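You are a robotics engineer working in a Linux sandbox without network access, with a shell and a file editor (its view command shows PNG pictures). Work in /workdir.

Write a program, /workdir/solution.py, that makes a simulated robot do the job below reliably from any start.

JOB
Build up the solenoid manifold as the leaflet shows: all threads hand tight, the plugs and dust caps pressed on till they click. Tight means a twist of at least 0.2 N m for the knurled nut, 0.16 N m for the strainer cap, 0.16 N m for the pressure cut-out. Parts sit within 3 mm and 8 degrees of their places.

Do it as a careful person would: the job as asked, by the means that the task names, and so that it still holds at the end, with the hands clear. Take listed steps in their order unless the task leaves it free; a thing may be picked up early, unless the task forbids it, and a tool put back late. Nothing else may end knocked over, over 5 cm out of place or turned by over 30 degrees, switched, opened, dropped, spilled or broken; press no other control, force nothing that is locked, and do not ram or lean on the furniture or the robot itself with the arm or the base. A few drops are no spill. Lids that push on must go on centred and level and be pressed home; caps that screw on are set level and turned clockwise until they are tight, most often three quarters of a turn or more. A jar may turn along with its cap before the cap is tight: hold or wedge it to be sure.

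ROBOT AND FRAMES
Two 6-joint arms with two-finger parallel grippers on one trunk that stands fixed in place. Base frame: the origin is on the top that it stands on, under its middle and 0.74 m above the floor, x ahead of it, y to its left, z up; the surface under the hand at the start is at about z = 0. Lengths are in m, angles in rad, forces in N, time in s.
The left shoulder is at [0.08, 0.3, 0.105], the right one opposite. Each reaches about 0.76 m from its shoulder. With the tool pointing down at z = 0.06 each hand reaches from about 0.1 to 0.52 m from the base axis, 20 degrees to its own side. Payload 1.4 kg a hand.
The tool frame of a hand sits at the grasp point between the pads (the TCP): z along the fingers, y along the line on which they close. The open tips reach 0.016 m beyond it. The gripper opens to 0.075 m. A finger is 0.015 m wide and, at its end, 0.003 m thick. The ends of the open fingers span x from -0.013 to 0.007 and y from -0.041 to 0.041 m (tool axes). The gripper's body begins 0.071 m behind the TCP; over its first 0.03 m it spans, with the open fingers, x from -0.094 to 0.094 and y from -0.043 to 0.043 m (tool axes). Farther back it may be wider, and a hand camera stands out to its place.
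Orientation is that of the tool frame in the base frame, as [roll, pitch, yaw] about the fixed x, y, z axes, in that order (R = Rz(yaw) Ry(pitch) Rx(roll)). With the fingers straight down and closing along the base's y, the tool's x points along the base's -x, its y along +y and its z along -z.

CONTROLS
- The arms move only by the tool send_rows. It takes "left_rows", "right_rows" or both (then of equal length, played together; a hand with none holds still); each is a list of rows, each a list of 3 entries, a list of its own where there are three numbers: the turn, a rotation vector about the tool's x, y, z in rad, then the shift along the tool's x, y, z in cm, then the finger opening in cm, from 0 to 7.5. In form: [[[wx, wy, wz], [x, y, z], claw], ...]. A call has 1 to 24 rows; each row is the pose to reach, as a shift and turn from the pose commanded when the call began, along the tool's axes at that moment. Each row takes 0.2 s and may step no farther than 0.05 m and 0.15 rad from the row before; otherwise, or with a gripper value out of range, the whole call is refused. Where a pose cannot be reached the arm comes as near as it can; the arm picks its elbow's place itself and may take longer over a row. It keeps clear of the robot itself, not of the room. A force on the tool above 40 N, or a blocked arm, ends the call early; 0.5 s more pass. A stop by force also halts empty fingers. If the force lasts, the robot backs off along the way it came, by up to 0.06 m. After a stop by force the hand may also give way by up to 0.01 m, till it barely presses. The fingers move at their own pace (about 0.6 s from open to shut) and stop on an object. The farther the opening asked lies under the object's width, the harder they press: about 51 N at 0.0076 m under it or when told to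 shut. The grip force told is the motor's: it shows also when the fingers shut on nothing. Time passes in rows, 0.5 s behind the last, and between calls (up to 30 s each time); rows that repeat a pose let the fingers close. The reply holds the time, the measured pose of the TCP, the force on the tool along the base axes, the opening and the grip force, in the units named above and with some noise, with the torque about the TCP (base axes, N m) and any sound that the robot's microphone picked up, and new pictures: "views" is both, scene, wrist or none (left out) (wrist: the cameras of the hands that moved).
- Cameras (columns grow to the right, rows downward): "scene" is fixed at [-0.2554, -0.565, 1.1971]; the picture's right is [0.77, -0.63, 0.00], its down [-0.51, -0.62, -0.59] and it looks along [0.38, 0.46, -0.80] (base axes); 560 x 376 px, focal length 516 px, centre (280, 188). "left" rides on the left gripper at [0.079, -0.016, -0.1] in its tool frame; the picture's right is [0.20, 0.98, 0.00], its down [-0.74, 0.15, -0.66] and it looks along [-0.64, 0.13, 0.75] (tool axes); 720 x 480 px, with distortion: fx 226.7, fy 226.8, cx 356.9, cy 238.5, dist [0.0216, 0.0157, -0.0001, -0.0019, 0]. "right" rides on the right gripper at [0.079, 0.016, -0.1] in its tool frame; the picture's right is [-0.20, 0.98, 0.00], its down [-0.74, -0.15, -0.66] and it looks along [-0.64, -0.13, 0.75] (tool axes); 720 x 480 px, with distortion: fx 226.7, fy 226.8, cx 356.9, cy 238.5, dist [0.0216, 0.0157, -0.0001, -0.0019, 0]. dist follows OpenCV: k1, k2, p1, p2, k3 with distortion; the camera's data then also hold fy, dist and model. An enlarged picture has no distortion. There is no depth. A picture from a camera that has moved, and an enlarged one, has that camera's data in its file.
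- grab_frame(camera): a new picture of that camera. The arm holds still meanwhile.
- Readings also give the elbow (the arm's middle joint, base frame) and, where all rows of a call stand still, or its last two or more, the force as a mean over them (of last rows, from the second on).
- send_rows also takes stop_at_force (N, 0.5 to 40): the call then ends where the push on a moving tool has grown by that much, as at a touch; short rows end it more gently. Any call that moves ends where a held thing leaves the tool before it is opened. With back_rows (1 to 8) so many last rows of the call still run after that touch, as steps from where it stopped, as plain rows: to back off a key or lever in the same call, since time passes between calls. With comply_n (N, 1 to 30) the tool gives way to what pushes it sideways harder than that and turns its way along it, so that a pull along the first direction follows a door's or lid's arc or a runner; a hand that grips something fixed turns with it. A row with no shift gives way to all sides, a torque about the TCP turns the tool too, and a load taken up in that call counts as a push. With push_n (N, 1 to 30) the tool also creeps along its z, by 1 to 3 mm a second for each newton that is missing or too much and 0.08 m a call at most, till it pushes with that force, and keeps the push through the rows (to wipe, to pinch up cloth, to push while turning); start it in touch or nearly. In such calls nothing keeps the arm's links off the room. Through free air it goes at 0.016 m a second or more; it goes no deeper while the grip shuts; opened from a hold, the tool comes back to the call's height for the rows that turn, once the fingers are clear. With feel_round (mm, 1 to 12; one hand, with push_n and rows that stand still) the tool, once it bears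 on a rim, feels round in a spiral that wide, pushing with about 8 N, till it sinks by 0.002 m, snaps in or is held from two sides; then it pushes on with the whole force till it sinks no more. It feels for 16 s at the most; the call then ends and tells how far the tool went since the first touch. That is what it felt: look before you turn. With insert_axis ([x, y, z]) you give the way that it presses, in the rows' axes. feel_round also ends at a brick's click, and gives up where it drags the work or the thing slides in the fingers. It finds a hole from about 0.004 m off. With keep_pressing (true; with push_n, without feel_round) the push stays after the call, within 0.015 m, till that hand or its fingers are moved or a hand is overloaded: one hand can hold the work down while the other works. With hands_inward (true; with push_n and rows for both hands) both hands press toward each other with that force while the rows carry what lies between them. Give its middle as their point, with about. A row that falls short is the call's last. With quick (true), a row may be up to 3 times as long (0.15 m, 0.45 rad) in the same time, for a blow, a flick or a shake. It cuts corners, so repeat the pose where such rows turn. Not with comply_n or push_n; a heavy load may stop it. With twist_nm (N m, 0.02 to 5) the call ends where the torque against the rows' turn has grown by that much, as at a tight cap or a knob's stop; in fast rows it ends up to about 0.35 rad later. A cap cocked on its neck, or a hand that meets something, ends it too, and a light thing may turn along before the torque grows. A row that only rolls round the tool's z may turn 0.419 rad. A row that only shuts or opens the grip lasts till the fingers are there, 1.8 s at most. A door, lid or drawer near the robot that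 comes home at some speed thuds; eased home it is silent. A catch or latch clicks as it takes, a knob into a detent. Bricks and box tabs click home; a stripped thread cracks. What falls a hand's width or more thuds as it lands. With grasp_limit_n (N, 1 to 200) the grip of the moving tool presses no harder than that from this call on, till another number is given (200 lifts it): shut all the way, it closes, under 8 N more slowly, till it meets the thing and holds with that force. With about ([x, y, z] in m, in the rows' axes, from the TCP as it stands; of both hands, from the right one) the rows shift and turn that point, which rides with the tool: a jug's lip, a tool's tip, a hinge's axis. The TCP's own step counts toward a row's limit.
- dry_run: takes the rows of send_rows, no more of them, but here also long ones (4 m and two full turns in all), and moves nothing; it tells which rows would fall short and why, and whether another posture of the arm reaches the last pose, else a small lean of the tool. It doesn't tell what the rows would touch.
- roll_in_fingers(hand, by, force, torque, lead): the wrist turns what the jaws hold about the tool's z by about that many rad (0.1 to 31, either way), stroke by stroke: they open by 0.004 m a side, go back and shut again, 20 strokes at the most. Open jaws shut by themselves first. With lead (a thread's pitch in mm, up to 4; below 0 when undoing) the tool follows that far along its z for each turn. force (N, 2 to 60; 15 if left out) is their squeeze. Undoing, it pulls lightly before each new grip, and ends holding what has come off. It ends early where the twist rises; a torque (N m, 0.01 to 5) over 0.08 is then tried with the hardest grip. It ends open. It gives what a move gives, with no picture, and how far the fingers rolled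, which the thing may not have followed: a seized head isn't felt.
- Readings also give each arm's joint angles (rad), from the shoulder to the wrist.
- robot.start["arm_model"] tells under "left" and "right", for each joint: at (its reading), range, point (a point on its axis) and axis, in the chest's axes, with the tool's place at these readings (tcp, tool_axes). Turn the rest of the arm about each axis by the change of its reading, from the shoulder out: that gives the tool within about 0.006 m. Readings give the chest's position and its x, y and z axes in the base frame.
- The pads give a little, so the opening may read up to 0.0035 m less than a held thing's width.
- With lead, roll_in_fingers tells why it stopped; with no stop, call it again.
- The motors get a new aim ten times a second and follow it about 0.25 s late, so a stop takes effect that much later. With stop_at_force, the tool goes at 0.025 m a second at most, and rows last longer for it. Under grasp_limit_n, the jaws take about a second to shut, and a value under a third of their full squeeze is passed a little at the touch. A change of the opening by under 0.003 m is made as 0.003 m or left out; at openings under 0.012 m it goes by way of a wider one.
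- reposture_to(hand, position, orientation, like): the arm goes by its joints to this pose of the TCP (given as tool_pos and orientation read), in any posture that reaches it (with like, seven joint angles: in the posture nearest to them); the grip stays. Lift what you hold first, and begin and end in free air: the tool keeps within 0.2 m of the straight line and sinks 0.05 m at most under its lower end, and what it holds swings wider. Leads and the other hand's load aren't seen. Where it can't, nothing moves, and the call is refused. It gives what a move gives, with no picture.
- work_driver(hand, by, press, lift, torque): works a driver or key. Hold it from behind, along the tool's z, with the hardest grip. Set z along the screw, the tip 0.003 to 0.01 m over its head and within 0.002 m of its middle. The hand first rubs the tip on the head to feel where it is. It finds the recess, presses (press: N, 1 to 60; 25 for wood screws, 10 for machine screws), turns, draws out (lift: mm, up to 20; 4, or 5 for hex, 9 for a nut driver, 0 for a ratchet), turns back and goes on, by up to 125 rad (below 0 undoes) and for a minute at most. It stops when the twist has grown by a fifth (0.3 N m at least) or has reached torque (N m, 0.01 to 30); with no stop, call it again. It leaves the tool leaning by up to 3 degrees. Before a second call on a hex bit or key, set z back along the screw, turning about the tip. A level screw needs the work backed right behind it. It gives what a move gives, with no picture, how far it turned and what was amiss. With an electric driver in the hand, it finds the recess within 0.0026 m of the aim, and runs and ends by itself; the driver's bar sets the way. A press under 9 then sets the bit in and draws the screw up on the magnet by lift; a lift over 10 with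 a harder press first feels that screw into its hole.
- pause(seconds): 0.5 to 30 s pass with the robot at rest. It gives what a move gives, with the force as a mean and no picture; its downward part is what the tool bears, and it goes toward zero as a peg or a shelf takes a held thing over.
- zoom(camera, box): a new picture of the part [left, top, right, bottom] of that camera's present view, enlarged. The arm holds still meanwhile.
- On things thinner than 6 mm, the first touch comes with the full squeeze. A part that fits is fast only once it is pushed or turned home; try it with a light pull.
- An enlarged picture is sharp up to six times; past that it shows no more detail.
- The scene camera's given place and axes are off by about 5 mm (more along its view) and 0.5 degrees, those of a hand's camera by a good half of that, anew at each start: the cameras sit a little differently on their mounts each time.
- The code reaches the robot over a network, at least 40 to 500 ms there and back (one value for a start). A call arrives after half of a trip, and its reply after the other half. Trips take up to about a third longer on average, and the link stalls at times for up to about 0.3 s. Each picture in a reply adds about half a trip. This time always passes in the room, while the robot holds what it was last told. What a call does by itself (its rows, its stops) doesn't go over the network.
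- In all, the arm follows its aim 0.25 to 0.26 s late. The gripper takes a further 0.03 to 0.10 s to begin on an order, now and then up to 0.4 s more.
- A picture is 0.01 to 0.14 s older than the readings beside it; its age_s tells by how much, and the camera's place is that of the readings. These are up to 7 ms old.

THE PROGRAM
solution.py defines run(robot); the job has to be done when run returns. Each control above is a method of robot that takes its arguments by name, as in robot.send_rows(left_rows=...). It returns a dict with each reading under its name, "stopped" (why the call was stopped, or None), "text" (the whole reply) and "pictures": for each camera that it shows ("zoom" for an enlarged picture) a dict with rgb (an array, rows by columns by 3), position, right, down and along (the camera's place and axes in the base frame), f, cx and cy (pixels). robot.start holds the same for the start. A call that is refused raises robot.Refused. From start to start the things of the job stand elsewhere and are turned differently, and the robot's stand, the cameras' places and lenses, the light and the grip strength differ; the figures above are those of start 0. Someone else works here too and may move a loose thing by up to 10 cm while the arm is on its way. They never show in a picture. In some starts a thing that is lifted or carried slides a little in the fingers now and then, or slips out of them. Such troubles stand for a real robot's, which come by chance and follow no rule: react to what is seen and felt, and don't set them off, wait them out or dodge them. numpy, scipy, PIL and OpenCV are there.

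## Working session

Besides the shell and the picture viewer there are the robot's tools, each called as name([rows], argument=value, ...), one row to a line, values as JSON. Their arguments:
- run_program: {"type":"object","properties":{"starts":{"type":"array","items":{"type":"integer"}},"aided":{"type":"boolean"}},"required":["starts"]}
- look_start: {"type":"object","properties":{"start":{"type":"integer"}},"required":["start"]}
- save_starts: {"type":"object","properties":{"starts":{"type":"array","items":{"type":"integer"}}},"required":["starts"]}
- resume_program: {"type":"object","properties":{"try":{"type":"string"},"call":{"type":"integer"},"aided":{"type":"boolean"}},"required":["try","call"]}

Start 0 reads:
clock: 0.0
left_tool_pos: [0.3962, 0.2963, 0.1165]
left_orientation: [-3.136, -0.017, 3.14]
left_contact_force: [-0.2, -0.7, 0.4]
left_torque: [0.01, -0.03, 0.0]
left_grip_width: 0.075
left_finger_force: 0.2
left_joint angles: [0.009, 0.438, 0.0, 1.325, 1.395, 1.566, 0.007]
left_elbow: [0.1919, 0.299, 0.3441]
right_tool_pos: [0.3967, -0.2963, 0.1216]
right_orientation: [3.136, -0.026, -3.141]
right_contact_force: [1.5, 0.4, 0.5]
right_torque: [0.02, 0.0, -0.02]
right_grip_width: 0.075
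right_finger_force: 0.0
right_joint angles: [0.007, 0.452, 0.0, 1.288, 1.428, 1.566, 0.007]
right_elbow: [0.1949, -0.2991, 0.343]
chest position: [0.0001, 0.0001, 0.1051]
chest axes: [[1.0, 0.0, 0.0], [0.0, 1.0, 0.0], [0.0, 0.0, 1.0]]
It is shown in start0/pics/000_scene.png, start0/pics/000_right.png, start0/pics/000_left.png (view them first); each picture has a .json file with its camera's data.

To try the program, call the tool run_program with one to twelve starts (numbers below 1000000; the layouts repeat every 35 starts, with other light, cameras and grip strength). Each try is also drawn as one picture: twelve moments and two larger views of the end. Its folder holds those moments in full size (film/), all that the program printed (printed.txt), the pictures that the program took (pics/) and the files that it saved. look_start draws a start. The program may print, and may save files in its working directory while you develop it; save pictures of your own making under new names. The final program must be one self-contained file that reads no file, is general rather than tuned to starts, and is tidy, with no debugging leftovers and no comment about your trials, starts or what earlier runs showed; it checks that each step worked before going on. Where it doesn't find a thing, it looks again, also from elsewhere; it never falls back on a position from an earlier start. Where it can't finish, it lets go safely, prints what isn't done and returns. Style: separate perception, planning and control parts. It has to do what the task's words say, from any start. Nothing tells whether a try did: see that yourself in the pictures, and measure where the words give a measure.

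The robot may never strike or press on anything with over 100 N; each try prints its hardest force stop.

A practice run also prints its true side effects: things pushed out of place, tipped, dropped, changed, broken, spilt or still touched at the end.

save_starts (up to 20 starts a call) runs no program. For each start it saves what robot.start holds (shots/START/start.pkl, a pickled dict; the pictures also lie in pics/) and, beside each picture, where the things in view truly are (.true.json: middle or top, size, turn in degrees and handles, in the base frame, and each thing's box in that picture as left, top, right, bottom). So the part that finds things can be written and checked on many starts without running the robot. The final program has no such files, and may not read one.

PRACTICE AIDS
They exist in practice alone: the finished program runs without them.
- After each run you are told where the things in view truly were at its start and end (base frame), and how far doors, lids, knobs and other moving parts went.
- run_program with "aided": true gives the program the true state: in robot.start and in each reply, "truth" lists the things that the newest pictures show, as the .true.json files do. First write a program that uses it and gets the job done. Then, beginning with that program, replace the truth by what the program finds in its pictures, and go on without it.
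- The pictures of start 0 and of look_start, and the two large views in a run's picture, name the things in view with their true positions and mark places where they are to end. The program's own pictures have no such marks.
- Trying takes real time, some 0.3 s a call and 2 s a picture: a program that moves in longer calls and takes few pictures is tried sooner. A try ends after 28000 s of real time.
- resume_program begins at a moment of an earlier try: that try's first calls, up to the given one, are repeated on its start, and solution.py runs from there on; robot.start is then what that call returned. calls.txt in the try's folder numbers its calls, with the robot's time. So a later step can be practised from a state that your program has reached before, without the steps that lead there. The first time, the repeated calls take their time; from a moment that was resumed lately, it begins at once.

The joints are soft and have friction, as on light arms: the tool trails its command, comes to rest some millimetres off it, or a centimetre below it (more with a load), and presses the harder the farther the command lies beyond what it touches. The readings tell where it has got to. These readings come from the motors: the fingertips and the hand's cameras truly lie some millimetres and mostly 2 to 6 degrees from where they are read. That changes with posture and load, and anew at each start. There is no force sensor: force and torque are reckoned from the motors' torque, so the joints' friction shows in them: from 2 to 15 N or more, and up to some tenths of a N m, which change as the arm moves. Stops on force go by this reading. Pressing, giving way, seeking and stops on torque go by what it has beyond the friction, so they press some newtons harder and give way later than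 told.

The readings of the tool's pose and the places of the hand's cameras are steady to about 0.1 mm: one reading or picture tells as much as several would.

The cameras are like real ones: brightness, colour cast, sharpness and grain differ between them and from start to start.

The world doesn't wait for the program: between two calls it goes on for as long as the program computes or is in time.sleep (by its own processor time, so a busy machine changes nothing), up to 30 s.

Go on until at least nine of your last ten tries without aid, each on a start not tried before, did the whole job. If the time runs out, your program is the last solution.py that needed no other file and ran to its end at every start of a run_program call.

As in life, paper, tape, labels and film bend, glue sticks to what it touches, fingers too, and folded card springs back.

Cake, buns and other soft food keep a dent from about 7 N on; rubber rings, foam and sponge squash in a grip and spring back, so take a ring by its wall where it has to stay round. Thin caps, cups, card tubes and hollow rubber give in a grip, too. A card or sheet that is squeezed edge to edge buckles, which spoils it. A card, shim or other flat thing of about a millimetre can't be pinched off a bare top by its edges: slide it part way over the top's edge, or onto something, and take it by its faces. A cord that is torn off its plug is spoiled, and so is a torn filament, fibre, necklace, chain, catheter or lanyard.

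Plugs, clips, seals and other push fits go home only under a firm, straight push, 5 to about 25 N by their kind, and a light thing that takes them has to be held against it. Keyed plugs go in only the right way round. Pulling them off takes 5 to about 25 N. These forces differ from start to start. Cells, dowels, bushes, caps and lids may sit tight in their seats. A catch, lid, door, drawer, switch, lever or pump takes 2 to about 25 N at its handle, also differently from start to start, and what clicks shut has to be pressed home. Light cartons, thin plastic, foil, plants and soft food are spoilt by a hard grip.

```bash
cd /workdir; ls -laR . | head -50; for f in start0/pics/*.json; do echo $f; cat $f; echo; done; nproc; free -g; python3 -c "import cv2,numpy,scipy;print(cv2.__version__,numpy.__version__,scipy.__version__)"; pip list 2>/dev/null
```

```text
.:
total 16
drwxr-xr-x  4 agent agent 4096 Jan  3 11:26 .
drwxr-xr-x 22 root  root  4096 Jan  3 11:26 ..
drwxr-xr-x  2 agent agent 4096 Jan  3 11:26 pics
drwxr-xr-x  3 agent agent 4096 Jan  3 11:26 start0

./pics:
total 8
drwxr-xr-x 2 agent agent 4096 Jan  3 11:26 .
drwxr-xr-x 4 agent agent 4096 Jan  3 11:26 ..

./start0:
total 12
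drwxr-xr-x 3 agent agent 4096 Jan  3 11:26 .
drwxr-xr-x 4 agent agent 4096 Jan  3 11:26 ..
drwxr-xr-x 2 agent agent 4096 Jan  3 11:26 pics

./start0/pics:
total 1336
drwxr-xr-x 2 agent agent   4096 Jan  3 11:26 .
drwxr-xr-x 3 agent agent   4096 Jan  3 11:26 ..
-rw-r--r-- 1 agent agent    278 Jan  1  1970 000_left.json
-rw-r--r-- 1 agent agent 487830 Jan  1  1970 000_left.png
-rw-r--r-- 1 agent agent    276 Jan  1  1970 000_right.json
-rw-r--r-- 1 agent agent 447656 Jan  1  1970 000_right.png
-rw-r--r-- 1 agent agent    198 Jan  1  1970 000_scene.json
-rw-r--r-- 1 agent agent 404471 Jan  1  1970 000_scene.png
start0/pics/000_left.json
{"position": [0.3191, 0.2807, 0.2169], "right": [-0.2007, 0.9797, -0.0021], "down": [0.7488, 0.1548, 0.6445], "along": [0.6317, 0.1278, -0.7646], "f": 226.7, "cx": 356.9, "cy": 238.5, "fy": 226.8, "dist": [0.0216, 0.0157, -0.0001, -0.0019, 0], "model": "radial", "age_s": 0.023}
start0/pics/000_right.json
{"position": [0.3188, -0.281, 0.2233], "right": [0.204, 0.979, -0.0001], "down": [0.7546, -0.1571, 0.6372], "along": [0.6238, -0.1301, -0.7707], "f": 226.7, "cx": 356.9, "cy": 238.5, "fy": 226.8, "dist": [0.0216, 0.0157, -0.0001, -0.0019, 0], "model": "radial", "age_s": 0.05}
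start0/pics/000_scene.json
{"position": [-0.2554, -0.565, 1.1971], "right": [0.7742, -0.6329, 0.0], "down": [-0.5093, -0.623, -0.5936], "along": [0.3757, 0.4596, -0.8047], "f": 516.5, "cx": 280.0, "cy": 188.0, "age_s": 0.086}
2
               total        used        free      shared  buff/cache   available
Mem:               3           0           3           0           0           3
Swap:              0           0           0
4.12.0 2.3.5 1.16.1
```

View /workdir/start0/pics/000_scene.png

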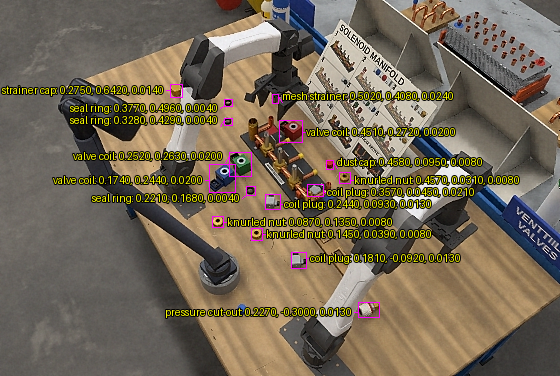

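View /workdir/start0/pics/000_right.png

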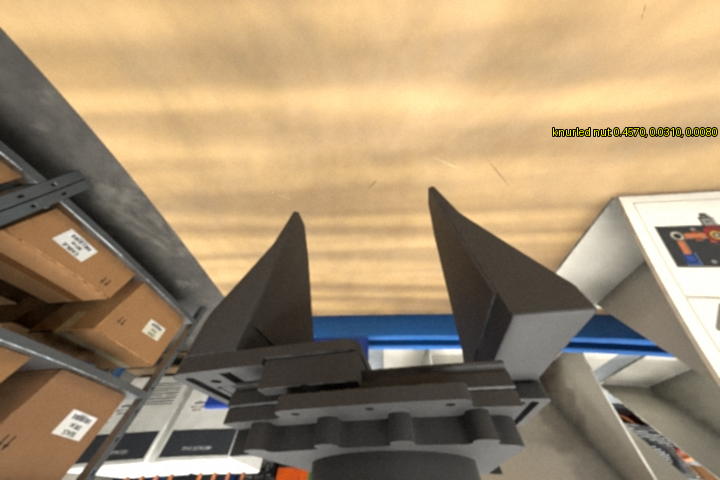

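View /workdir/start0/pics/000_left.png

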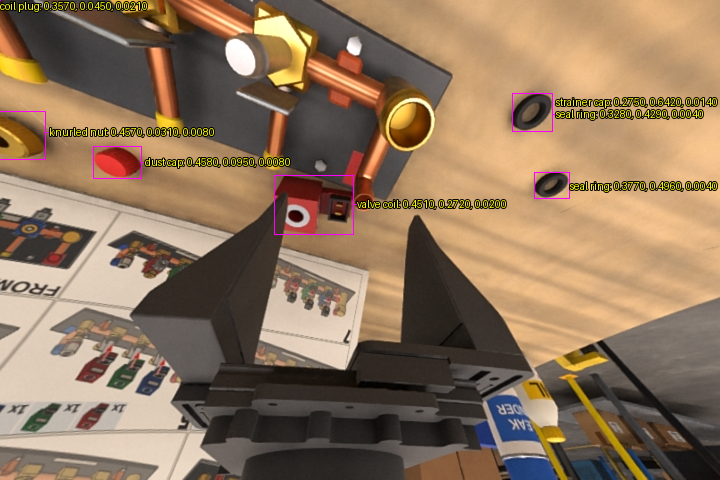

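save_starts(starts=[0,1,2,3,4,5,6,7,8,9,10,11,12,13,14,15,16,17,18,19])

```text
shots/0: start.pkl, pics/000_scene.true.json, pics/000_right.true.json, pics/000_left.true.json
shots/1: start.pkl, pics/000_scene.true.json, pics/000_right.true.json, pics/000_left.true.json
shots/2: start.pkl, pics/000_scene.true.json, pics/000_right.true.json, pics/000_left.true.json
shots/3: start.pkl, pics/000_scene.true.json, pics/000_right.true.json, pics/000_left.true.json
shots/4: start.pkl, pics/000_scene.true.json, pics/000_right.true.json, pics/000_left.true.json
shots/5: start.pkl, pics/000_scene.true.json, pics/000_right.true.json, pics/000_left.true.json
shots/6: start.pkl, pics/000_scene.true.json, pics/000_right.true.json, pics/000_left.true.json
shots/7: start.pkl, pics/000_scene.true.json, pics/000_right.true.json, pics/000_left.true.json
shots/8: start.pkl, pics/000_scene.true.json, pics/000_right.true.json, pics/000_left.true.json
shots/9: start.pkl, pics/000_scene.true.json, pics/000_right.true.json, pics/000_left.true.json
shots/10: start.pkl, pics/000_scene.true.json, pics/000_right.true.json, pics/000_left.true.json
shots/11: start.pkl, pics/000_scene.true.json, pics/000_right.true.json, pics/000_left.true.json
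shots/12: start.pkl, pics/000_scene.true.json, pics/000_right.true.json, pics/000_left.true.json
shots/13: start.pkl, pics/000_scene.true.json, pics/000_right.true.json, pics/000_left.true.json
shots/14: start.pkl, pics/000_scene.true.json, pics/000_right.true.json, pics/000_left.true.json
shots/15: start.pkl, pics/000_scene.true.json, pics/000_right.true.json, pics/000_left.true.json
shots/16: start.pkl, pics/000_scene.true.json, pics/000_right.true.json, pics/000_left.true.json
shots/17: start.pkl, pics/000_scene.true.json, pics/000_right.true.json, pics/000_left.true.json
shots/18: start.pkl, pics/000_scene.true.json, pics/000_right.true.json, pics/000_left.true.json
shots/19: start.pkl, pics/000_scene.true.json, pics/000_right.true.json, pics/000_left.true.json
```

look_start(start=1)

```text
clock: 0.0
left_tool_pos: [0.3956, 0.2967, 0.1167]
left_orientation: [-3.138, -0.017, -3.141]
left_contact_force: [0.3, -0.8, -0.8]
left_torque: [-0.04, -0.02, 0.01]
left_grip_width: 0.075
left_finger_force: 0.1
left_joint angles: [0.007, 0.438, 0.0, 1.323, 1.398, 1.567, 0.007]
left_elbow: [0.1919, 0.299, 0.344]
right_tool_pos: [0.3967, -0.2972, 0.1217]
right_orientation: [3.14, -0.026, 3.138]
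right_contact_force: [-0.4, 0.1, -0.6]
right_torque: [-0.01, -0.01, -0.02]
right_grip_width: 0.075
right_finger_force: 0.1
right_joint angles: [0.005, 0.452, 0.0, 1.286, 1.428, 1.567, 0.01]
right_elbow: [0.1948, -0.2991, 0.3419]
chest position: [0.0, -0.0002, 0.1052]
chest axes: [[1.0, 0.0, 0.0], [0.0, 1.0, 0.0], [0.0, 0.0, 1.0]]
pictures: runs/002_start1/pics/000_scene.png, runs/002_start1/pics/000_right.png, runs/002_start1/pics/000_left.png
```

```bash
cd /workdir; ls -R shots/0 runs; cat shots/0/pics/000_scene.true.json; echo; python3 -c "
import pickle
s=pickle.load(open('shots/0/start.pkl','rb'))
for k,v in s.items():
    if k=='pictures':
        for c,p in v.items():
            print(c,{a:(b if a!='rgb' else b.shape) for a,b in p.items()})
    else: print(k,':',v)
"
```

```text
runs:
002_start1

runs/002_start1:
pics

runs/002_start1/pics:
000_left.json
000_left.png
000_right.json
000_right.png
000_scene.json
000_scene.png

shots/0:
pics
start.pkl

shots/0/pics:
000_left.json
000_left.png
000_left.true.json
000_right.json
000_right.png
000_right.true.json
000_scene.json
000_scene.png
000_scene.true.json
{"time_s": 0.0, "things": [{"name": "seal ring", "centre": [0.221, 0.168, 0.004], "size": [0.023, 0.023, 0.008], "yaw": 94.0, "tilt": 0, "foot_top_z": [0.0, 0.008], "box": [246, 186, 255, 195]}, {"name": "valve coil", "centre": [0.174, 0.244, 0.02], "size": [0.038, 0.071, 0.04], "yaw": -83.0, "tilt": 0, "foot_top_z": [0.0, 0.04], "box": [209, 164, 235, 192]}, {"name": "seal ring", "centre": [0.328, 0.429, 0.004], "size": [0.023, 0.023, 0.008], "yaw": 26.0, "tilt": 0, "foot_top_z": [0.0, 0.008], "box": [224, 118, 232, 125]}, {"name": "valve coil", "centre": [0.252, 0.263, 0.02], "size": [0.038, 0.071, 0.04], "yaw": 174.0, "tilt": 0, "foot_top_z": [0.0, 0.04], "box":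 [229, 152, 251, 176]}, {"name": "seal ring", "centre": [0.377, 0.496, 0.004], "size": [0.023, 0.023, 0.008], "yaw": 117.0, "tilt": 0, "foot_top_z": [0.0, 0.008], "box": [224, 99, 232, 106]}, {"name": "valve coil", "centre": [0.451, 0.272, 0.02], "size": [0.038, 0.071, 0.04], "yaw": -176.0, "tilt": 0, "foot_top_z": [0.0, 0.04], "box": [279, 120, 302, 142]}, {"name": "mesh strainer", "centre": [0.502, 0.408, 0.024], "size": [0.02, 0.02, 0.048], "yaw": 157.0, "tilt": 0, "foot_top_z": [0.0, 0.048], "box": [272, 94, 278, 103]}, {"name": "knurled nut", "centre": [0.087, 0.135, 0.008], "size": [0.027, 0.027, 0.016], "yaw": 127.0, "tilt": 0, "foot_top_z": [0.0, 0.016], "box": [212, 216, 223, 227]}, {"name": "coil plug", "centre": [0.244, 0.093, 0.013], "size": [0.025, 0.038, 0.036], "yaw": -1.0, "tilt": 90, "foot_top_z": [0.0, 0.025], "box": [265, 194, 280, 209]}, {"name": "knurled nut", "centre": [0.145, 0.039, 0.008], "size": [0.027, 0.027, 0.016], "yaw": -115.0, "tilt": 0, "foot_top_z": [0.0, 0.016], "box": [251, 228, 262, 240]}, {"name": "coil plug", "centre": [0.357, 0.045, 0.021], "size": [0.025, 0.038, 0.036], "yaw": 24.0, "tilt": 90, "foot_top_z": [0.008, 0.033], "box": [307, 184, 323, 196]}, {"name": "knurled nut", "centre": [0.457, 0.031, 0.008], "size": [0.027, 0.027, 0.016], "yaw": 108.0, "tilt": 0, "foot_top_z": [0.0, 0.016], "box": [339, 172, 350, 183]}, {"name": "coil plug", "centre": [0.181, -0.092, 0.013], "size": [0.025, 0.038, 0.036], "yaw": 8.0, "tilt": 90, "foot_top_z": [0.0, 0.025], "box": [291, 252, 306, 268]}, {"name": "strainer cap", "centre": [0.275, 0.642, 0.014], "size": [0.036, 0.036, 0.027], "yaw": -152.0, "tilt": 0, "foot_top_z": [0.0, 0.027], "box": [170, 84, 182, 97]}, {"name": "pressure cut-out", "centre": [0.227, -0.3, 0.013], "size": [0.026,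 0.026, 0.046], "yaw": -18.0, "tilt": 90, "foot_top_z": [0.0, 0.026], "box": [358, 302, 379, 317]}, {"name": "dust cap", "centre": [0.458, 0.095, 0.008], "size": [0.022, 0.022, 0.016], "yaw": -158.0, "tilt": 0, "foot_top_z": [0.0, 0.016], "box": [326, 160, 333, 169]}]}
stopped : None
text : clock: 0.0
left_tool_pos: [0.3962, 0.2963, 0.1165]
left_orientation: [-3.136, -0.017, 3.14]
left_contact_force: [-0.2, -0.7, 0.4]
left_torque: [0.01, -0.03, 0.0]
left_grip_width: 0.075
left_finger_force: 0.2
left_joint angles: [0.009, 0.438, 0.0, 1.325, 1.395, 1.566, 0.007]
left_elbow: [0.1919, 0.299, 0.3441]
right_tool_pos: [0.3967, -0.2963, 0.1216]
right_orientation: [3.136, -0.026, -3.141]
right_contact_force: [1.5, 0.4, 0.5]
right_torque: [0.02, 0.0, -0.02]
right_grip_width: 0.075
right_finger_force: 0.0
right_joint angles: [0.007, 0.452, 0.0, 1.288, 1.428, 1.566, 0.007]
right_elbow: [0.1949, -0.2991, 0.343]
chest position: [0.0001, 0.0001, 0.1051]
chest axes: [[1.0, 0.0, 0.0], [0.0, 1.0, 0.0], [0.0, 0.0, 1.0]]
clock : 0.0
left_tool_pos : [0.3962, 0.2963, 0.1165]
left_orientation : [-3.136, -0.017, 3.14]
left_contact_force : [-0.2, -0.7, 0.4]
left_torque : [0.01, -0.03, 0.0]
left_grip_width : 0.075
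left_finger_force : 0.2
left_joint angles : [0.009, 0.438, 0.0, 1.325, 1.395, 1.566, 0.007]
left_elbow : [0.1919, 0.299, 0.3441]
right_tool_pos : [0.3967, -0.2963, 0.1216]
right_orientation : [3.136, -0.026, -3.141]
right_contact_force : [1.5, 0.4, 0.5]
right_torque : [0.02, 0.0, -0.02]
right_grip_width : 0.075
right_finger_force : 0.0
right_joint angles : [0.007, 0.452, 0.0, 1.288, 1.428, 1.566, 0.007]
right_elbow : [0.1949, -0.2991, 0.343]
chest position : [0.0001, 0.0001, 0.1051]
chest axes : [[1.0, 0.0, 0.0], [0.0, 1.0, 0.0], [0.0, 0.0, 1.0]]
scene {'position': array([-0.2554, -0.565 ,  1.1971]), 'right': array([ 0.7742, -0.6329,  0.    ]), 'down': array([-0.5093, -0.623 , -0.5936]), 'along': array([ 0.3757,  0.4596, -0.8047]), 'f': 516.5, 'cx': 280.0, 'cy': 188.0, 'age_s': 0.086, 'rgb': (376, 560, 3)}
right {'position': array([ 0.3188, -0.281 ,  0.2233]), 'right': array([ 2.04e-01,  9.79e-01, -1.00e-04]), 'down': array([ 0.7546, -0.1571,  0.6372]), 'along': array([ 0.6238, -0.1301, -0.7707]), 'f': 226.7, 'cx': 356.9, 'cy': 238.5, 'fy': 226.8, 'dist': array([ 0.0216,  0.0157, -0.0001, -0.0019,  0.    ]), 'model': 'radial', 'age_s': 0.05, 'rgb': (480, 720, 3)}
left {'position': array([0.3191, 0.2807, 0.2169]), 'right': array([-0.2007,  0.9797, -0.0021]), 'down': array([0.7488, 0.1548, 0.6445]), 'along': array([ 0.6317,  0.1278, -0.7646]), 'f': 226.7, 'cx': 356.9, 'cy': 238.5, 'fy': 226.8, 'dist': array([ 0.0216,  0.0157, -0.0001, -0.0019,  0.    ]), 'model': 'radial', 'age_s': 0.023, 'rgb': (480, 720, 3)}
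arm_model : {'left': {'at': [0.00785, 0.43878, 0.0, 1.32436, 1.39504, 1.56539, 0.00628], 'range': [[-2.58309, 3.01942], [-1.53589, 2.05949], [0.0, 0.0], [0.03491, 3.05433], [-1.53589, 1.53589], [0.03491, 3.10669], [-2.05949, 2.05949]], 'point': [[0.06, 0.3, -0.0409], [0.08, 0.2998, 0.0], [0.08, 0.2998, 0.0], [0.1922, 0.2989, 0.239], [0.4441, 0.297, 0.251], [0.4824, 0.2967, 0.1764], [0.4423, 0.2968, 0.1418]], 'axis': [[0.0, 0.0, -1.0], [0.0079, 1.0, 0.0], [0.0, 0.0, 0.0], [0.0079, 1.0, 0.0], [0.0079, 1.0, 0.0], [0.9998, -0.0079, -0.0168], [0.0168, 0.0052, 0.9998]], 'slides': [False, False, False, False, False, False, False], 'tcp': [0.3961, 0.2962, 0.0115], 'tool_axes': [[-0.9999, 0.0016, 0.0168], [0.0015, 1.0, -0.0052], [-0.0168, -0.0052, -0.9998]]}, 'right': {'at': [0.00716, 0.45169, 0.0, 1.28805, 1.42838, 1.56573, 0.00716], 'range': [[-2.58309, 3.01942], [-1.53589, 2.05949], [0.0, 0.0], [0.03491, 3.05433], [-1.53589, 1.53589], [0.03491, 3.10669], [-2.05949, 2.05949]], 'point': [[0.06, -0.3, -0.0409], [0.08, -0.2998, 0.0], [0.08, -0.2998, 0.0], [0.1952, -0.299, 0.2376], [0.4468, -0.2972, 0.2555], [0.4843, -0.297, 0.1805], [0.4439, -0.2971, 0.1463]], 'axis': [[0.0, 0.0, 1.0], [-0.0071, 1.0, 0.0], [0.0, 0.0, 0.0], [-0.0071, 1.0, 0.0], [-0.0071, 1.0, 0.0], [-0.9996, -0.0071, 0.0264], [-0.0264, 0.0048, -0.9996]], 'slides': [False, False, False, False, False, False, False], 'tcp': [0.3965, -0.2965, 0.0165], 'tool_axes': [[-0.9997, 0.0001, 0.0264], [0.0002, 1.0, 0.0048], [-0.0264, 0.0048, -0.9996]]}}
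```

View /workdir/runs/002_start1/pics/000_scene.png

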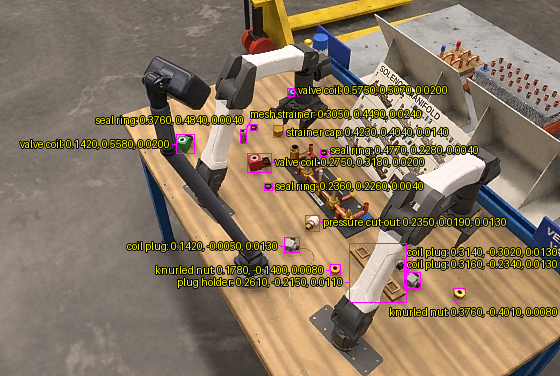

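```bash
cd /workdir; cat > solution.py <<'EOF'
import numpy as np
from PIL import Image
def run(robot):
    def z(name, cam, box):
        r = robot.zoom(camera=cam, box=box)
        p = r['pictures']['zoom']
        print(name, p['rgb'].shape, {k:v for k,v in p.items() if k!='rgb'}, r['clock'])
        Image.fromarray(p['rgb']).save(name+'.png')
    z('leaf','scene',[290,10,460,180])
    z('leaf_a','scene',[310,20,400,110])
    z('leaf_b','scene',[360,50,450,140])
    z('leaf_c','scene',[300,80,390,170])
    z('leaf_d','scene',[340,110,430,200])
    z('man','scene',[230,105,350,215])
    z('low','scene',[260,190,400,330])
    z('lft','scene',[190,130,290,230])
    z('lcam','left',[0,160,380,480])
    z('lcam2','left',[200,0,480,240])
    print([m for m in dir(robot) if not m.startswith('_')])
EOF
python3 - <<'EOF'
import json,glob
for s in range(20):
    T={}
    for c in ['scene','left','right']:
        for t in json.load(open(f'/workdir/shots/{s}/pics/000_{c}.true.json'))['things']:
            T[(t['name'],tuple(t['centre']))]=t
    print('---',s)
    for k in sorted(T):
        t=T[k]; print('  ',t['name'],t.get('centre'),t['size'],t['yaw'],t['tilt'],t['foot_top_z'],{a:b for a,b in t.items() if a not in('name','centre','size','yaw','tilt','foot_top_z','box')})
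    if s>3: break
EOF
```

```text
--- 0
   coil plug [0.181, -0.092, 0.013] [0.025, 0.038, 0.036] 8.0 90 [0.0, 0.025] {}
   coil plug [0.244, 0.093, 0.013] [0.025, 0.038, 0.036] -1.0 90 [0.0, 0.025] {}
   coil plug [0.357, 0.045, 0.021] [0.025, 0.038, 0.036] 24.0 90 [0.008, 0.033] {}
   dust cap [0.458, 0.095, 0.008] [0.022, 0.022, 0.016] -158.0 0 [0.0, 0.016] {}
   knurled nut [0.087, 0.135, 0.008] [0.027, 0.027, 0.016] 127.0 0 [0.0, 0.016] {}
   knurled nut [0.145, 0.039, 0.008] [0.027, 0.027, 0.016] -115.0 0 [0.0, 0.016] {}
   knurled nut [0.457, 0.031, 0.008] [0.027, 0.027, 0.016] 108.0 0 [0.0, 0.016] {}
   mesh strainer [0.502, 0.408, 0.024] [0.02, 0.02, 0.048] 157.0 0 [0.0, 0.048] {}
   pressure cut-out [0.227, -0.3, 0.013] [0.026, 0.026, 0.046] -18.0 90 [0.0, 0.026] {}
   seal ring [0.221, 0.168, 0.004] [0.023, 0.023, 0.008] 94.0 0 [0.0, 0.008] {}
   seal ring [0.328, 0.429, 0.004] [0.023, 0.023, 0.008] 26.0 0 [0.0, 0.008] {}
   seal ring [0.377, 0.496, 0.004] [0.023, 0.023, 0.008] 117.0 0 [0.0, 0.008] {}
   strainer cap [0.275, 0.642, 0.014] [0.036, 0.036, 0.027] -152.0 0 [0.0, 0.027] {}
   valve coil [0.174, 0.244, 0.02] [0.038, 0.071, 0.04] -83.0 0 [0.0, 0.04] {}
   valve coil [0.252, 0.263, 0.02] [0.038, 0.071, 0.04] 174.0 0 [0.0, 0.04] {}
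   valve coil [0.451, 0.272, 0.02] [0.038, 0.071, 0.04] -176.0 0 [0.0, 0.04] {}
--- 1
   coil plug [0.142, -0.005, 0.013] [0.025, 0.038, 0.036] -18.0 90 [0.0, 0.025] {}
   coil plug [0.314, -0.302, 0.013] [0.025, 0.038, 0.036] -42.0 90 [0.0, 0.025] {}
   coil plug [0.316, -0.234, 0.013] [0.025, 0.038, 0.036] -144.0 90 [0.0, 0.025] {}
   dust cap [0.4, -0.187, 0.008] [0.022, 0.022, 0.016] 125.0 0 [0.0, 0.016] {}
   knurled nut [0.178, -0.14, 0.008] [0.027, 0.027, 0.016] -155.0 0 [0.0, 0.016] {}
   knurled nut [0.376, -0.401, 0.008] [0.027, 0.027, 0.016] -133.0 0 [0.0, 0.016] {}
   mesh strainer [0.305, 0.449, 0.024] [0.02, 0.02, 0.048] 103.0 0 [0.0, 0.048] {}
   plug holder [0.261, -0.215, 0.011] [0.19, 0.044, 0.021] -99.0 0 [0.0, 0.021] {}
   pressure cut-out [0.235, 0.019, 0.013] [0.026, 0.026, 0.046] -163.0 90 [0.0, 0.026] {}
   seal ring [0.236, 0.226, 0.004] [0.023, 0.023, 0.008] 49.0 0 [0.0, 0.008] {}
   seal ring [0.376, 0.484, 0.004] [0.023, 0.023, 0.008] -51.0 0 [0.0, 0.008] {}
   seal ring [0.477, 0.228, 0.004] [0.023, 0.023, 0.008] -22.0 0 [0.0, 0.008] {}
   strainer cap [0.423, 0.404, 0.014] [0.036, 0.036, 0.027] -5.0 0 [0.0, 0.027] {}
   valve coil [0.142, 0.558, 0.02] [0.038, 0.071, 0.04] 123.0 0 [0.0, 0.04] {}
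   valve coil [0.275, 0.318, 0.02] [0.038, 0.071, 0.04] 66.0 0 [0.0, 0.04] {}
   valve coil [0.575, 0.507, 0.02] [0.038, 0.071, 0.04] -57.0 0 [0.0, 0.04] {}
--- 2
   coil plug [0.245, -0.174, 0.013] [0.025, 0.038, 0.036] 155.0 90 [0.0, 0.025] {}
   coil plug [0.269, 0.009, 0.013] [0.025, 0.038, 0.036] -157.0 90 [0.0, 0.025] {}
   coil plug [0.405, -0.248, 0.013] [0.025, 0.038, 0.036] -47.0 90 [0.0, 0.025] {}
   dust cap [0.59, -0.128, 0.008] [0.022, 0.022, 0.016] -147.0 0 [0.0, 0.016] {}
   knurled nut [0.14, -0.125, 0.008] [0.027, 0.027, 0.016] -72.0 0 [0.0, 0.016] {}
   knurled nut [0.227, 0.178, 0.008] [0.027, 0.027, 0.016] 137.0 0 [0.0, 0.016] {}
   knurled nut [0.407, -0.074, 0.008] [0.027, 0.027, 0.016] 119.0 0 [0.0, 0.016] {}
   mesh strainer [0.611, 0.567, 0.024] [0.02, 0.02, 0.048] 114.0 0 [0.0, 0.048] {}
   pressure cut-out [0.231, 0.248, 0.013] [0.026, 0.026, 0.046] -81.0 90 [0.0, 0.026] {}
   seal ring [0.233, 0.61, 0.004] [0.023, 0.023, 0.008] -48.0 0 [0.0, 0.008] {}
   seal ring [0.328, 0.585, 0.004] [0.023, 0.023, 0.008] -102.0 0 [0.0, 0.008] {}
   seal ring [0.558, 0.517, 0.004] [0.023, 0.023, 0.008] 151.0 0 [0.0, 0.008] {}
   strainer cap [0.293, 0.314, 0.014] [0.036, 0.036, 0.027] 75.0 0 [0.0, 0.027] {}
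   valve coil [0.15, 0.525, 0.02] [0.038, 0.071, 0.04] 3.0 0 [0.0, 0.04] {}
   valve coil [0.2, 0.368, 0.02] [0.038, 0.071, 0.04] -135.0 0 [0.0, 0.04] {}
   valve coil [0.295, 0.448, 0.02] [0.038, 0.071, 0.04] 114.0 0 [0.0, 0.04] {}
--- 3
   coil plug [0.154, -0.197, 0.013] [0.025, 0.038, 0.036] 166.0 90 [0.0, 0.025] {}
   coil plug [0.227, 0.123, 0.013] [0.025, 0.038, 0.036] 161.0 90 [0.0, 0.025] {}
   coil plug [0.367, -0.096, 0.013] [0.025, 0.038, 0.036] -11.0 90 [0.0, 0.025] {}
   dust cap [0.055, -0.087, 0.008] [0.022, 0.022, 0.016] 156.0 0 [0.0, 0.016] {}
   dust cap [0.143, -0.157, 0.008] [0.022, 0.022, 0.016] 84.0 0 [0.0, 0.016] {}
   knurled nut [0.287, -0.289, 0.008] [0.027, 0.027, 0.016] -98.0 0 [0.0, 0.016] {}
   knurled nut [0.345, -0.172, 0.008] [0.027, 0.027, 0.016] 38.0 0 [0.0, 0.016] {}
   mesh strainer [0.121, 0.547, 0.024] [0.02, 0.02, 0.048] 9.0 0 [0.0, 0.048] {}
   pressure cut-out [0.215, -0.055, 0.013] [0.026, 0.026, 0.046] -76.0 90 [0.0, 0.026] {}
   seal ring [0.274, 0.461, 0.004] [0.023, 0.023, 0.008] -28.0 0 [0.0, 0.008] {}
   seal ring [0.315, 0.598, 0.004] [0.023, 0.023, 0.008] -174.0 0 [0.0, 0.008] {}
   seal ring [0.575, 0.459, 0.004] [0.023, 0.023, 0.008] -145.0 0 [0.0, 0.008] {}
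   strainer cap [0.203, 0.263, 0.014] [0.036, 0.036, 0.027] -29.0 0 [0.0, 0.027] {}
   valve coil [0.202, 0.47, 0.02] [0.038, 0.071, 0.04] 125.0 0 [0.0, 0.04] {}
   valve coil [0.356, 0.686, 0.02] [0.038, 0.071, 0.04] -19.0 0 [0.0, 0.04] {}
   valve coil [0.393, 0.547, 0.02] [0.038, 0.071, 0.04] -90.0 0 [0.0, 0.04] {}
--- 4
   coil plug [0.166, -0.052, 0.013] [0.025, 0.038, 0.036] 106.0 90 [0.0, 0.025] {}
   coil plug [0.177, 0.312, 0.013] [0.025, 0.038, 0.036] -143.0 90 [0.0, 0.025] {}
   coil plug [0.479, -0.024, 0.013] [0.025, 0.038, 0.036] 126.0 90 [0.0, 0.025] {}
   dust cap [0.265, 0.203, 0.008] [0.022, 0.022, 0.016] -118.0 0 [0.0, 0.016] {}
   knurled nut [0.243, 0.279, 0.008] [0.027, 0.027, 0.016] 163.0 0 [0.0, 0.016] {}
   knurled nut [0.447, 0.018, 0.008] [0.027, 0.027, 0.016] 71.0 0 [0.0, 0.016] {}
   knurled nut [0.567, -0.104, 0.008] [0.027, 0.027, 0.016] -160.0 0 [0.0, 0.016] {}
   mesh strainer [0.26, 0.37, 0.024] [0.02, 0.02, 0.048] 167.0 0 [0.0, 0.048] {}
   pressure cut-out [0.375, -0.083, 0.013] [0.026, 0.026, 0.046] -10.0 90 [0.0, 0.026] {}
   seal ring [0.207, 0.478, 0.004] [0.023, 0.023, 0.008] -25.0 0 [0.0, 0.008] {}
   seal ring [0.42, 0.591, 0.004] [0.023, 0.023, 0.008] 10.0 0 [0.0, 0.008] {}
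   seal ring [0.491, 0.527, 0.004] [0.023, 0.023, 0.008] 35.0 0 [0.0, 0.008] {}
   strainer cap [0.196, 0.388, 0.014] [0.036, 0.036, 0.027] 44.0 0 [0.0, 0.027] {}
   valve coil [0.072, 0.478, 0.02] [0.038, 0.071, 0.04] -85.0 0 [0.0, 0.04] {}
   valve coil [0.263, 0.741, 0.02] [0.038, 0.071, 0.04] -72.0 0 [0.0, 0.04] {}
   valve coil [0.431, 0.687, 0.02] [0.038, 0.071, 0.04] 119.0 0 [0.0, 0.04] {}
```

run_program(starts=[0], aided=true)

```text
start 0: the program crashed; ended at 0 s after 1 calls; force stops 0; side effects: none; picture: runs/003_start0/film.png
truly, at the start (base frame, m): seal ring middle [0.221, 0.168, 0.004], turned 94.0 degrees; valve coil middle [0.174, 0.244, 0.02], turned -83.0 degrees; seal ring middle [0.328, 0.429, 0.004], turned 26.0 degrees; valve coil middle [0.252, 0.263, 0.02], turned 174.0 degrees; seal ring middle [0.377, 0.496, 0.004], turned 117.0 degrees; valve coil middle [0.451, 0.272, 0.02], turned -176.0 degrees; mesh strainer middle [0.502, 0.408, 0.024], turned 157.0 degrees; knurled nut middle [0.087, 0.135, 0.008], turned 127.0 degrees; coil plug middle [0.244, 0.093, 0.013], turned -1.0 degrees; knurled nut middle [0.145, 0.039, 0.008], turned -115.0 degrees; coil plug middle [0.357, 0.045, 0.021], turned 24.0 degrees; knurled nut middle [0.457, 0.031, 0.008], turned 108.0 degrees; coil plug middle [0.181, -0.092, 0.013], turned 8.0 degrees; strainer cap middle [0.275, 0.642, 0.014], turned -152.0 degrees; pressure cut-out middle [0.227, -0.3, 0.013], turned -18.0 degrees; dust cap middle [0.458, 0.095, 0.008], turned -158.0 degrees
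truly, at the end (base frame, m): seal ring middle [0.221, 0.168, 0.004], turned 94.0 degrees; valve coil middle [0.174, 0.244, 0.02], turned -83.0 degrees; seal ring middle [0.328, 0.429, 0.004], turned 26.0 degrees; valve coil middle [0.252, 0.263, 0.02], turned 174.0 degrees; seal ring middle [0.377, 0.496, 0.004], turned 117.0 degrees; valve coil middle [0.451, 0.272, 0.02], turned -176.0 degrees; mesh strainer middle [0.502, 0.408, 0.024], turned 157.0 degrees; knurled nut middle [0.087, 0.135, 0.008], turned 127.0 degrees; coil plug middle [0.244, 0.093, 0.013], turned -1.0 degrees; knurled nut middle [0.145, 0.039, 0.008], turned -115.0 degrees; coil plug middle [0.357, 0.045, 0.021], turned 24.0 degrees; knurled nut middle [0.457, 0.031, 0.008], turned 108.0 degrees; coil plug middle [0.181, -0.092, 0.013], turned 8.0 degrees; strainer cap middle [0.275, 0.642, 0.014], turned -152.0 degrees; pressure cut-out middle [0.227, -0.3, 0.013], turned -18.0 degrees; dust cap middle [0.458, 0.095, 0.008], turned -158.0 degrees
Traceback (most recent call last):
  File "solution.py", line 9, in run
    z('leaf','scene',[290,10,460,180])
    ~^^^^^^^^^^^^^^^^^^^^^^^^^^^^^^^^^
  File "solution.py", line 7, in z
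    print(name, p['rgb'].shape, {k:v for k,v in p.items() if k!='rgb'}, r['clock'])
                                                                        ~^^^^^^^^^
KeyError: 'clock'
```

```bash
cd /workdir; sed -i "s/, r\['clock'\])/, r['text'][:300])/" solution.py; ls -R runs/003_start0
```

```text
runs/003_start0:
calls.txt
film
film.png
pics
printed.txt
solution.py

runs/003_start0/film:
00_0s.png
01_0s.png
02_0s.png
03_0s.png
04_0s.png
05_0s.png
06_0s.png
07_0s.png
08_0s.png
09_0s.png
10_0s.png
11_0s.png

runs/003_start0/pics:
000_left.json
000_left.png
000_right.json
000_right.png
000_scene.json
000_scene.png
001_zoom.json
001_zoom.png
```

run_program(starts=[0], aided=true)

```text
start 0: the program ran to its end; ended at 4 s after 10 calls; force stops 0; side effects: none; picture: runs/004_start0/film.png
truly, at the start (base frame, m): seal ring middle [0.221, 0.168, 0.004], turned 94.0 degrees; valve coil middle [0.174, 0.244, 0.02], turned -83.0 degrees; seal ring middle [0.328, 0.429, 0.004], turned 26.0 degrees; valve coil middle [0.252, 0.263, 0.02], turned 174.0 degrees; seal ring middle [0.377, 0.496, 0.004], turned 117.0 degrees; valve coil middle [0.451, 0.272, 0.02], turned -176.0 degrees; mesh strainer middle [0.502, 0.408, 0.024], turned 157.0 degrees; knurled nut middle [0.087, 0.135, 0.008], turned 127.0 degrees; coil plug middle [0.244, 0.093, 0.013], turned -1.0 degrees; knurled nut middle [0.145, 0.039, 0.008], turned -115.0 degrees; coil plug middle [0.357, 0.045, 0.021], turned 24.0 degrees; knurled nut middle [0.457, 0.031, 0.008], turned 108.0 degrees; coil plug middle [0.181, -0.092, 0.013], turned 8.0 degrees; strainer cap middle [0.275, 0.642, 0.014], turned -152.0 degrees; pressure cut-out middle [0.227, -0.3, 0.013],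 turned -18.0 degrees; dust cap middle [0.458, 0.095, 0.008], turned -158.0 degrees
truly, at the end (base frame, m): seal ring middle [0.221, 0.168, 0.004], turned 94.0 degrees; valve coil middle [0.174, 0.244, 0.02], turned -83.0 degrees; seal ring middle [0.328, 0.429, 0.004], turned 26.0 degrees; valve coil middle [0.252, 0.263, 0.02], turned 174.0 degrees; seal ring middle [0.377, 0.496, 0.004], turned 117.0 degrees; valve coil middle [0.451, 0.272, 0.02], turned -176.0 degrees; mesh strainer middle [0.502, 0.408, 0.024], turned 157.0 degrees; knurled nut middle [0.087, 0.135, 0.008], turned 127.0 degrees; coil plug middle [0.244, 0.093, 0.013], turned -1.0 degrees; knurled nut middle [0.145, 0.039, 0.008], turned -115.0 degrees; coil plug middle [0.357, 0.045, 0.021], turned 24.0 degrees; knurled nut middle [0.457, 0.031, 0.008], turned 108.0 degrees; coil plug middle [0.181, -0.092, 0.013], turned 8.0 degrees; strainer cap middle [0.275, 0.642, 0.014], turned -152.0 degrees; pressure cut-out middle [0.227, -0.3, 0.013], turned -18.0 degrees; dust cap middle [0.458, 0.095, 0.008], turned -158.0 degrees
.9, 'age_s': 0.111} 4.18 times; it has an f, cx and cy of its own
leaf_b (376, 560, 3) {'position': array([-0.2554, -0.565 ,  1.1971]), 'right': array([ 0.7742, -0.6329,  0.    ]), 'down': array([-0.5093, -0.623 , -0.5936]), 'along': array([ 0.3757,  0.4596, -0.8047]), 'f': 2157.9, 'cx': -242.2, 'cy': 576.5, 'age_s': 0.093} 4.18 times; it has an f, cx and cy of its own
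leaf_c (376, 560, 3) {'position': array([-0.2554, -0.565 ,  1.1971]), 'right': array([ 0.7742, -0.6329,  0.    ]), 'down': array([-0.5093, -0.623 , -0.5936]), 'along': array([ 0.3757,  0.4596, -0.8047]), 'f': 2157.9, 'cx': 8.4, 'cy': 451.2, 'age_s': 0.085} 4.18 times; it has an f, cx and cy of its own
leaf_d (376, 560, 3) {'position': array([-0.2554, -0.565 ,  1.1971]), 'right': array([ 0.7742, -0.6329,  0.    ]), 'down': array([-0.5093, -0.623 , -0.5936]), 'along': array([ 0.3757,  0.4596, -0.8047]), 'f': 2157.9, 'cx': -158.7, 'cy': 325.9, 'age_s': 0.056} 4.18 times; it has an f, cx and cy of its own
man (376, 560, 3) {'position': array([-0.2554, -0.565 ,  1.1971]), 'right': array([ 0.7742, -0.6329,  0.    ]), 'down': array([-0.5093, -0.623 , -0.5936]), 'along': array([ 0.3757,  0.4596, -0.8047]), 'f': 1765.6, 'cx': 245.8, 'cy': 283.7, 'age_s': 0.104} 3.42 times; it has an f, cx and cy of its own
low (376, 560, 3) {'position': array([-0.2554, -0.565 ,  1.1971]), 'right': array([ 0.7742, -0.6329,  0.    ]), 'down': array([-0.5093, -0.623 , -0.5936]), 'along': array([ 0.3757,  0.4596, -0.8047]), 'f': 1387.2, 'cx': 145.7, 'cy': -5.4, 'age_s': 0.086} 2.69 times; it has an f, cx and cy of its own
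lft (376, 560, 3) {'position': array([-0.2554, -0.565 ,  1.1971]), 'right': array([ 0.7742, -0.6329,  0.    ]), 'down': array([-0.5093, -0.623 , -0.5936]), 'along': array([ 0.3757,  0.4596, -0.8047]), 'f': 1942.1, 'cx': 430.4, 'cy': 218.1, 'age_s': 0.078} 3.76 times; it has an f, cx and cy of its own
lcam (482, 720, 3) {'position': array([0.3191, 0.2805, 0.2169]), 'right': array([-0.2001,  0.9798, -0.0023]), 'down': array([0.7488, 0.1544, 0.6446]), 'along': array([ 0.6319,  0.1272, -0.7646]), 'f': 352.1, 'cx': 589.4, 'cy': 121.4, 'age_s': 0.039} 1.55 times; it has an f, cx and cy of its own
lcam2 (482, 720, 3) {'position': array([0.3191, 0.2805, 0.2169]), 'right': array([-0.2001,  0.9798, -0.0023]), 'down': array([0.7488, 0.1544, 0.6446]), 'along': array([ 0.6319,  0.1272, -0.7646]), 'f': 473.4, 'cx': 393.0, 'cy': 478.9, 'age_s': 0.024} 2.09 times; it has an f, cx and cy of its own
['Refused', 'start']
```

```bash
cd /workdir; ls . runs/004_start0; cd runs/004_start0; python3 -c "
from PIL import Image
ims=[Image.open(n+'.png') for n in ['leaf_a','leaf_b','leaf_c','leaf_d']]
W=Image.new('RGB',(1120,752))
for i,m in enumerate(ims): W.paste(m,((i%2)*560,(i//2)*376))
W.save('/tmp/a.png')
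ims=[Image.open(n+'.png') for n in ['leaf','man','low','lft']]
W=Image.new('RGB',(1120,752))
for i,m in enumerate(ims): W.paste(m,((i%2)*560,(i//2)*376))
W.save('/tmp/b.png')
"
```

```text
.:
pics
runs
shots
solution.py
start0

runs/004_start0:
calls.txt
film
film.png
lcam.png
lcam2.png
leaf.png
leaf_a.png
leaf_b.png
leaf_c.png
leaf_d.png
lft.png
low.png
man.png
pics
printed.txt
solution.py
```

View /tmp/a.png

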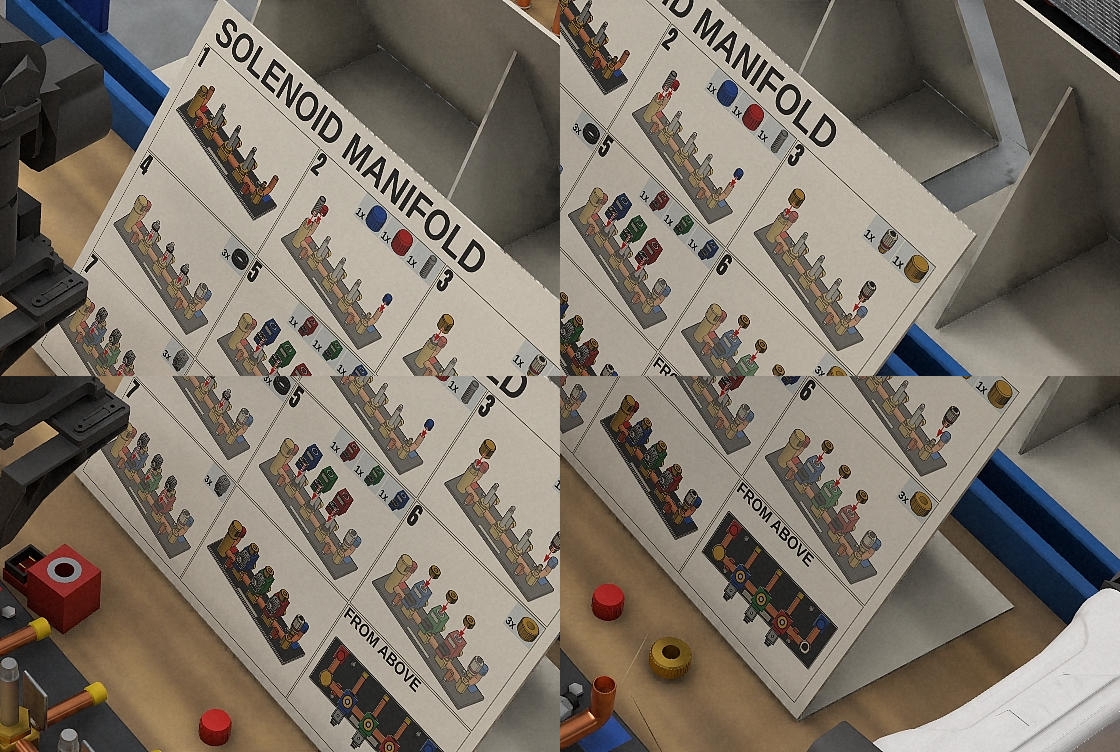

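View /tmp/b.png

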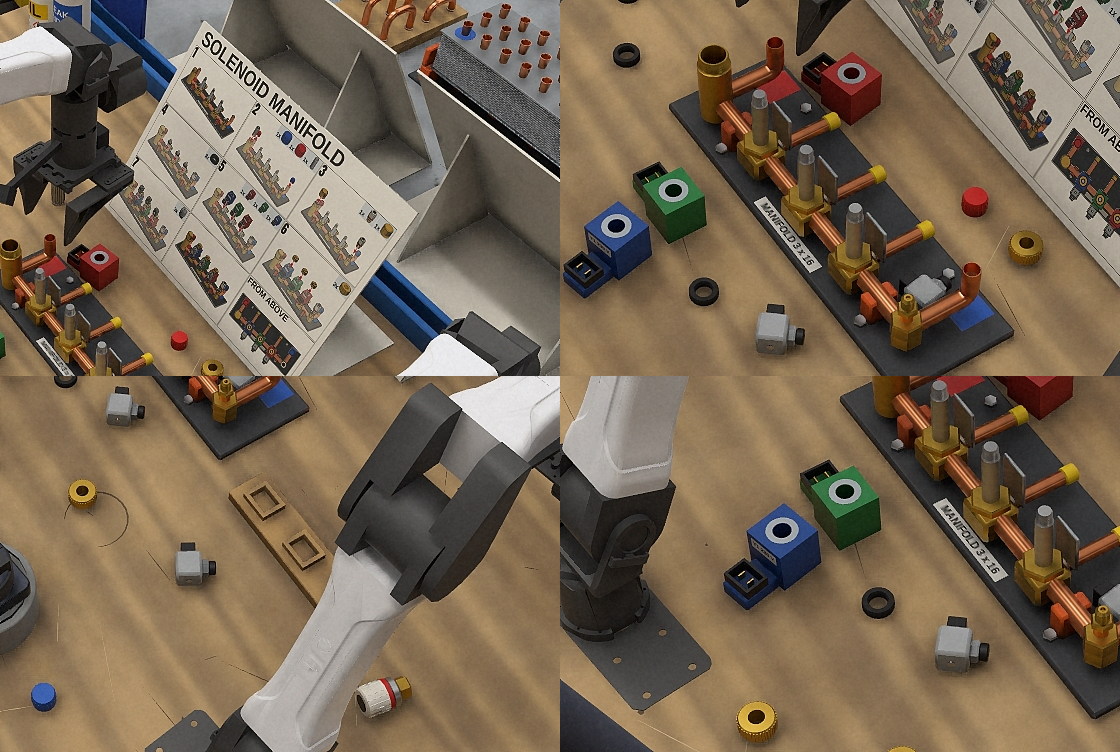

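```bash
cd /workdir; cat > solution.py <<'EOF'
import numpy as np
from PIL import Image
def run(robot):
    def z(name, cam, c, w=93):
        h=w*376/560
        r = robot.zoom(camera=cam, box=[c[0]-w/2,c[1]-h/2,c[0]+w/2,c[1]+h/2])
        p = r['pictures']['zoom']
        Image.fromarray(p['rgb']).save(name+'.png')
    for i,c in enumerate([(345,56),(373,77),(403,103),(330,85),(358,112),(388,139),(320,112),(345,139),(372,166)]):
        z('p%d'%i,'scene',c,60)
    z('m0','scene',(265,135),70)
    z('m1','scene',(285,160),70)
    z('m2','scene',(312,188),70)
    z('m3','scene',(232,172),70)
    z('m4','scene',(368,309),50)
    z('m5','scene',(298,260),50)
    z('m6','scene',(176,90),50)
    z('m7','scene',(275,98),50)
EOF
```

```text
(no output)
```

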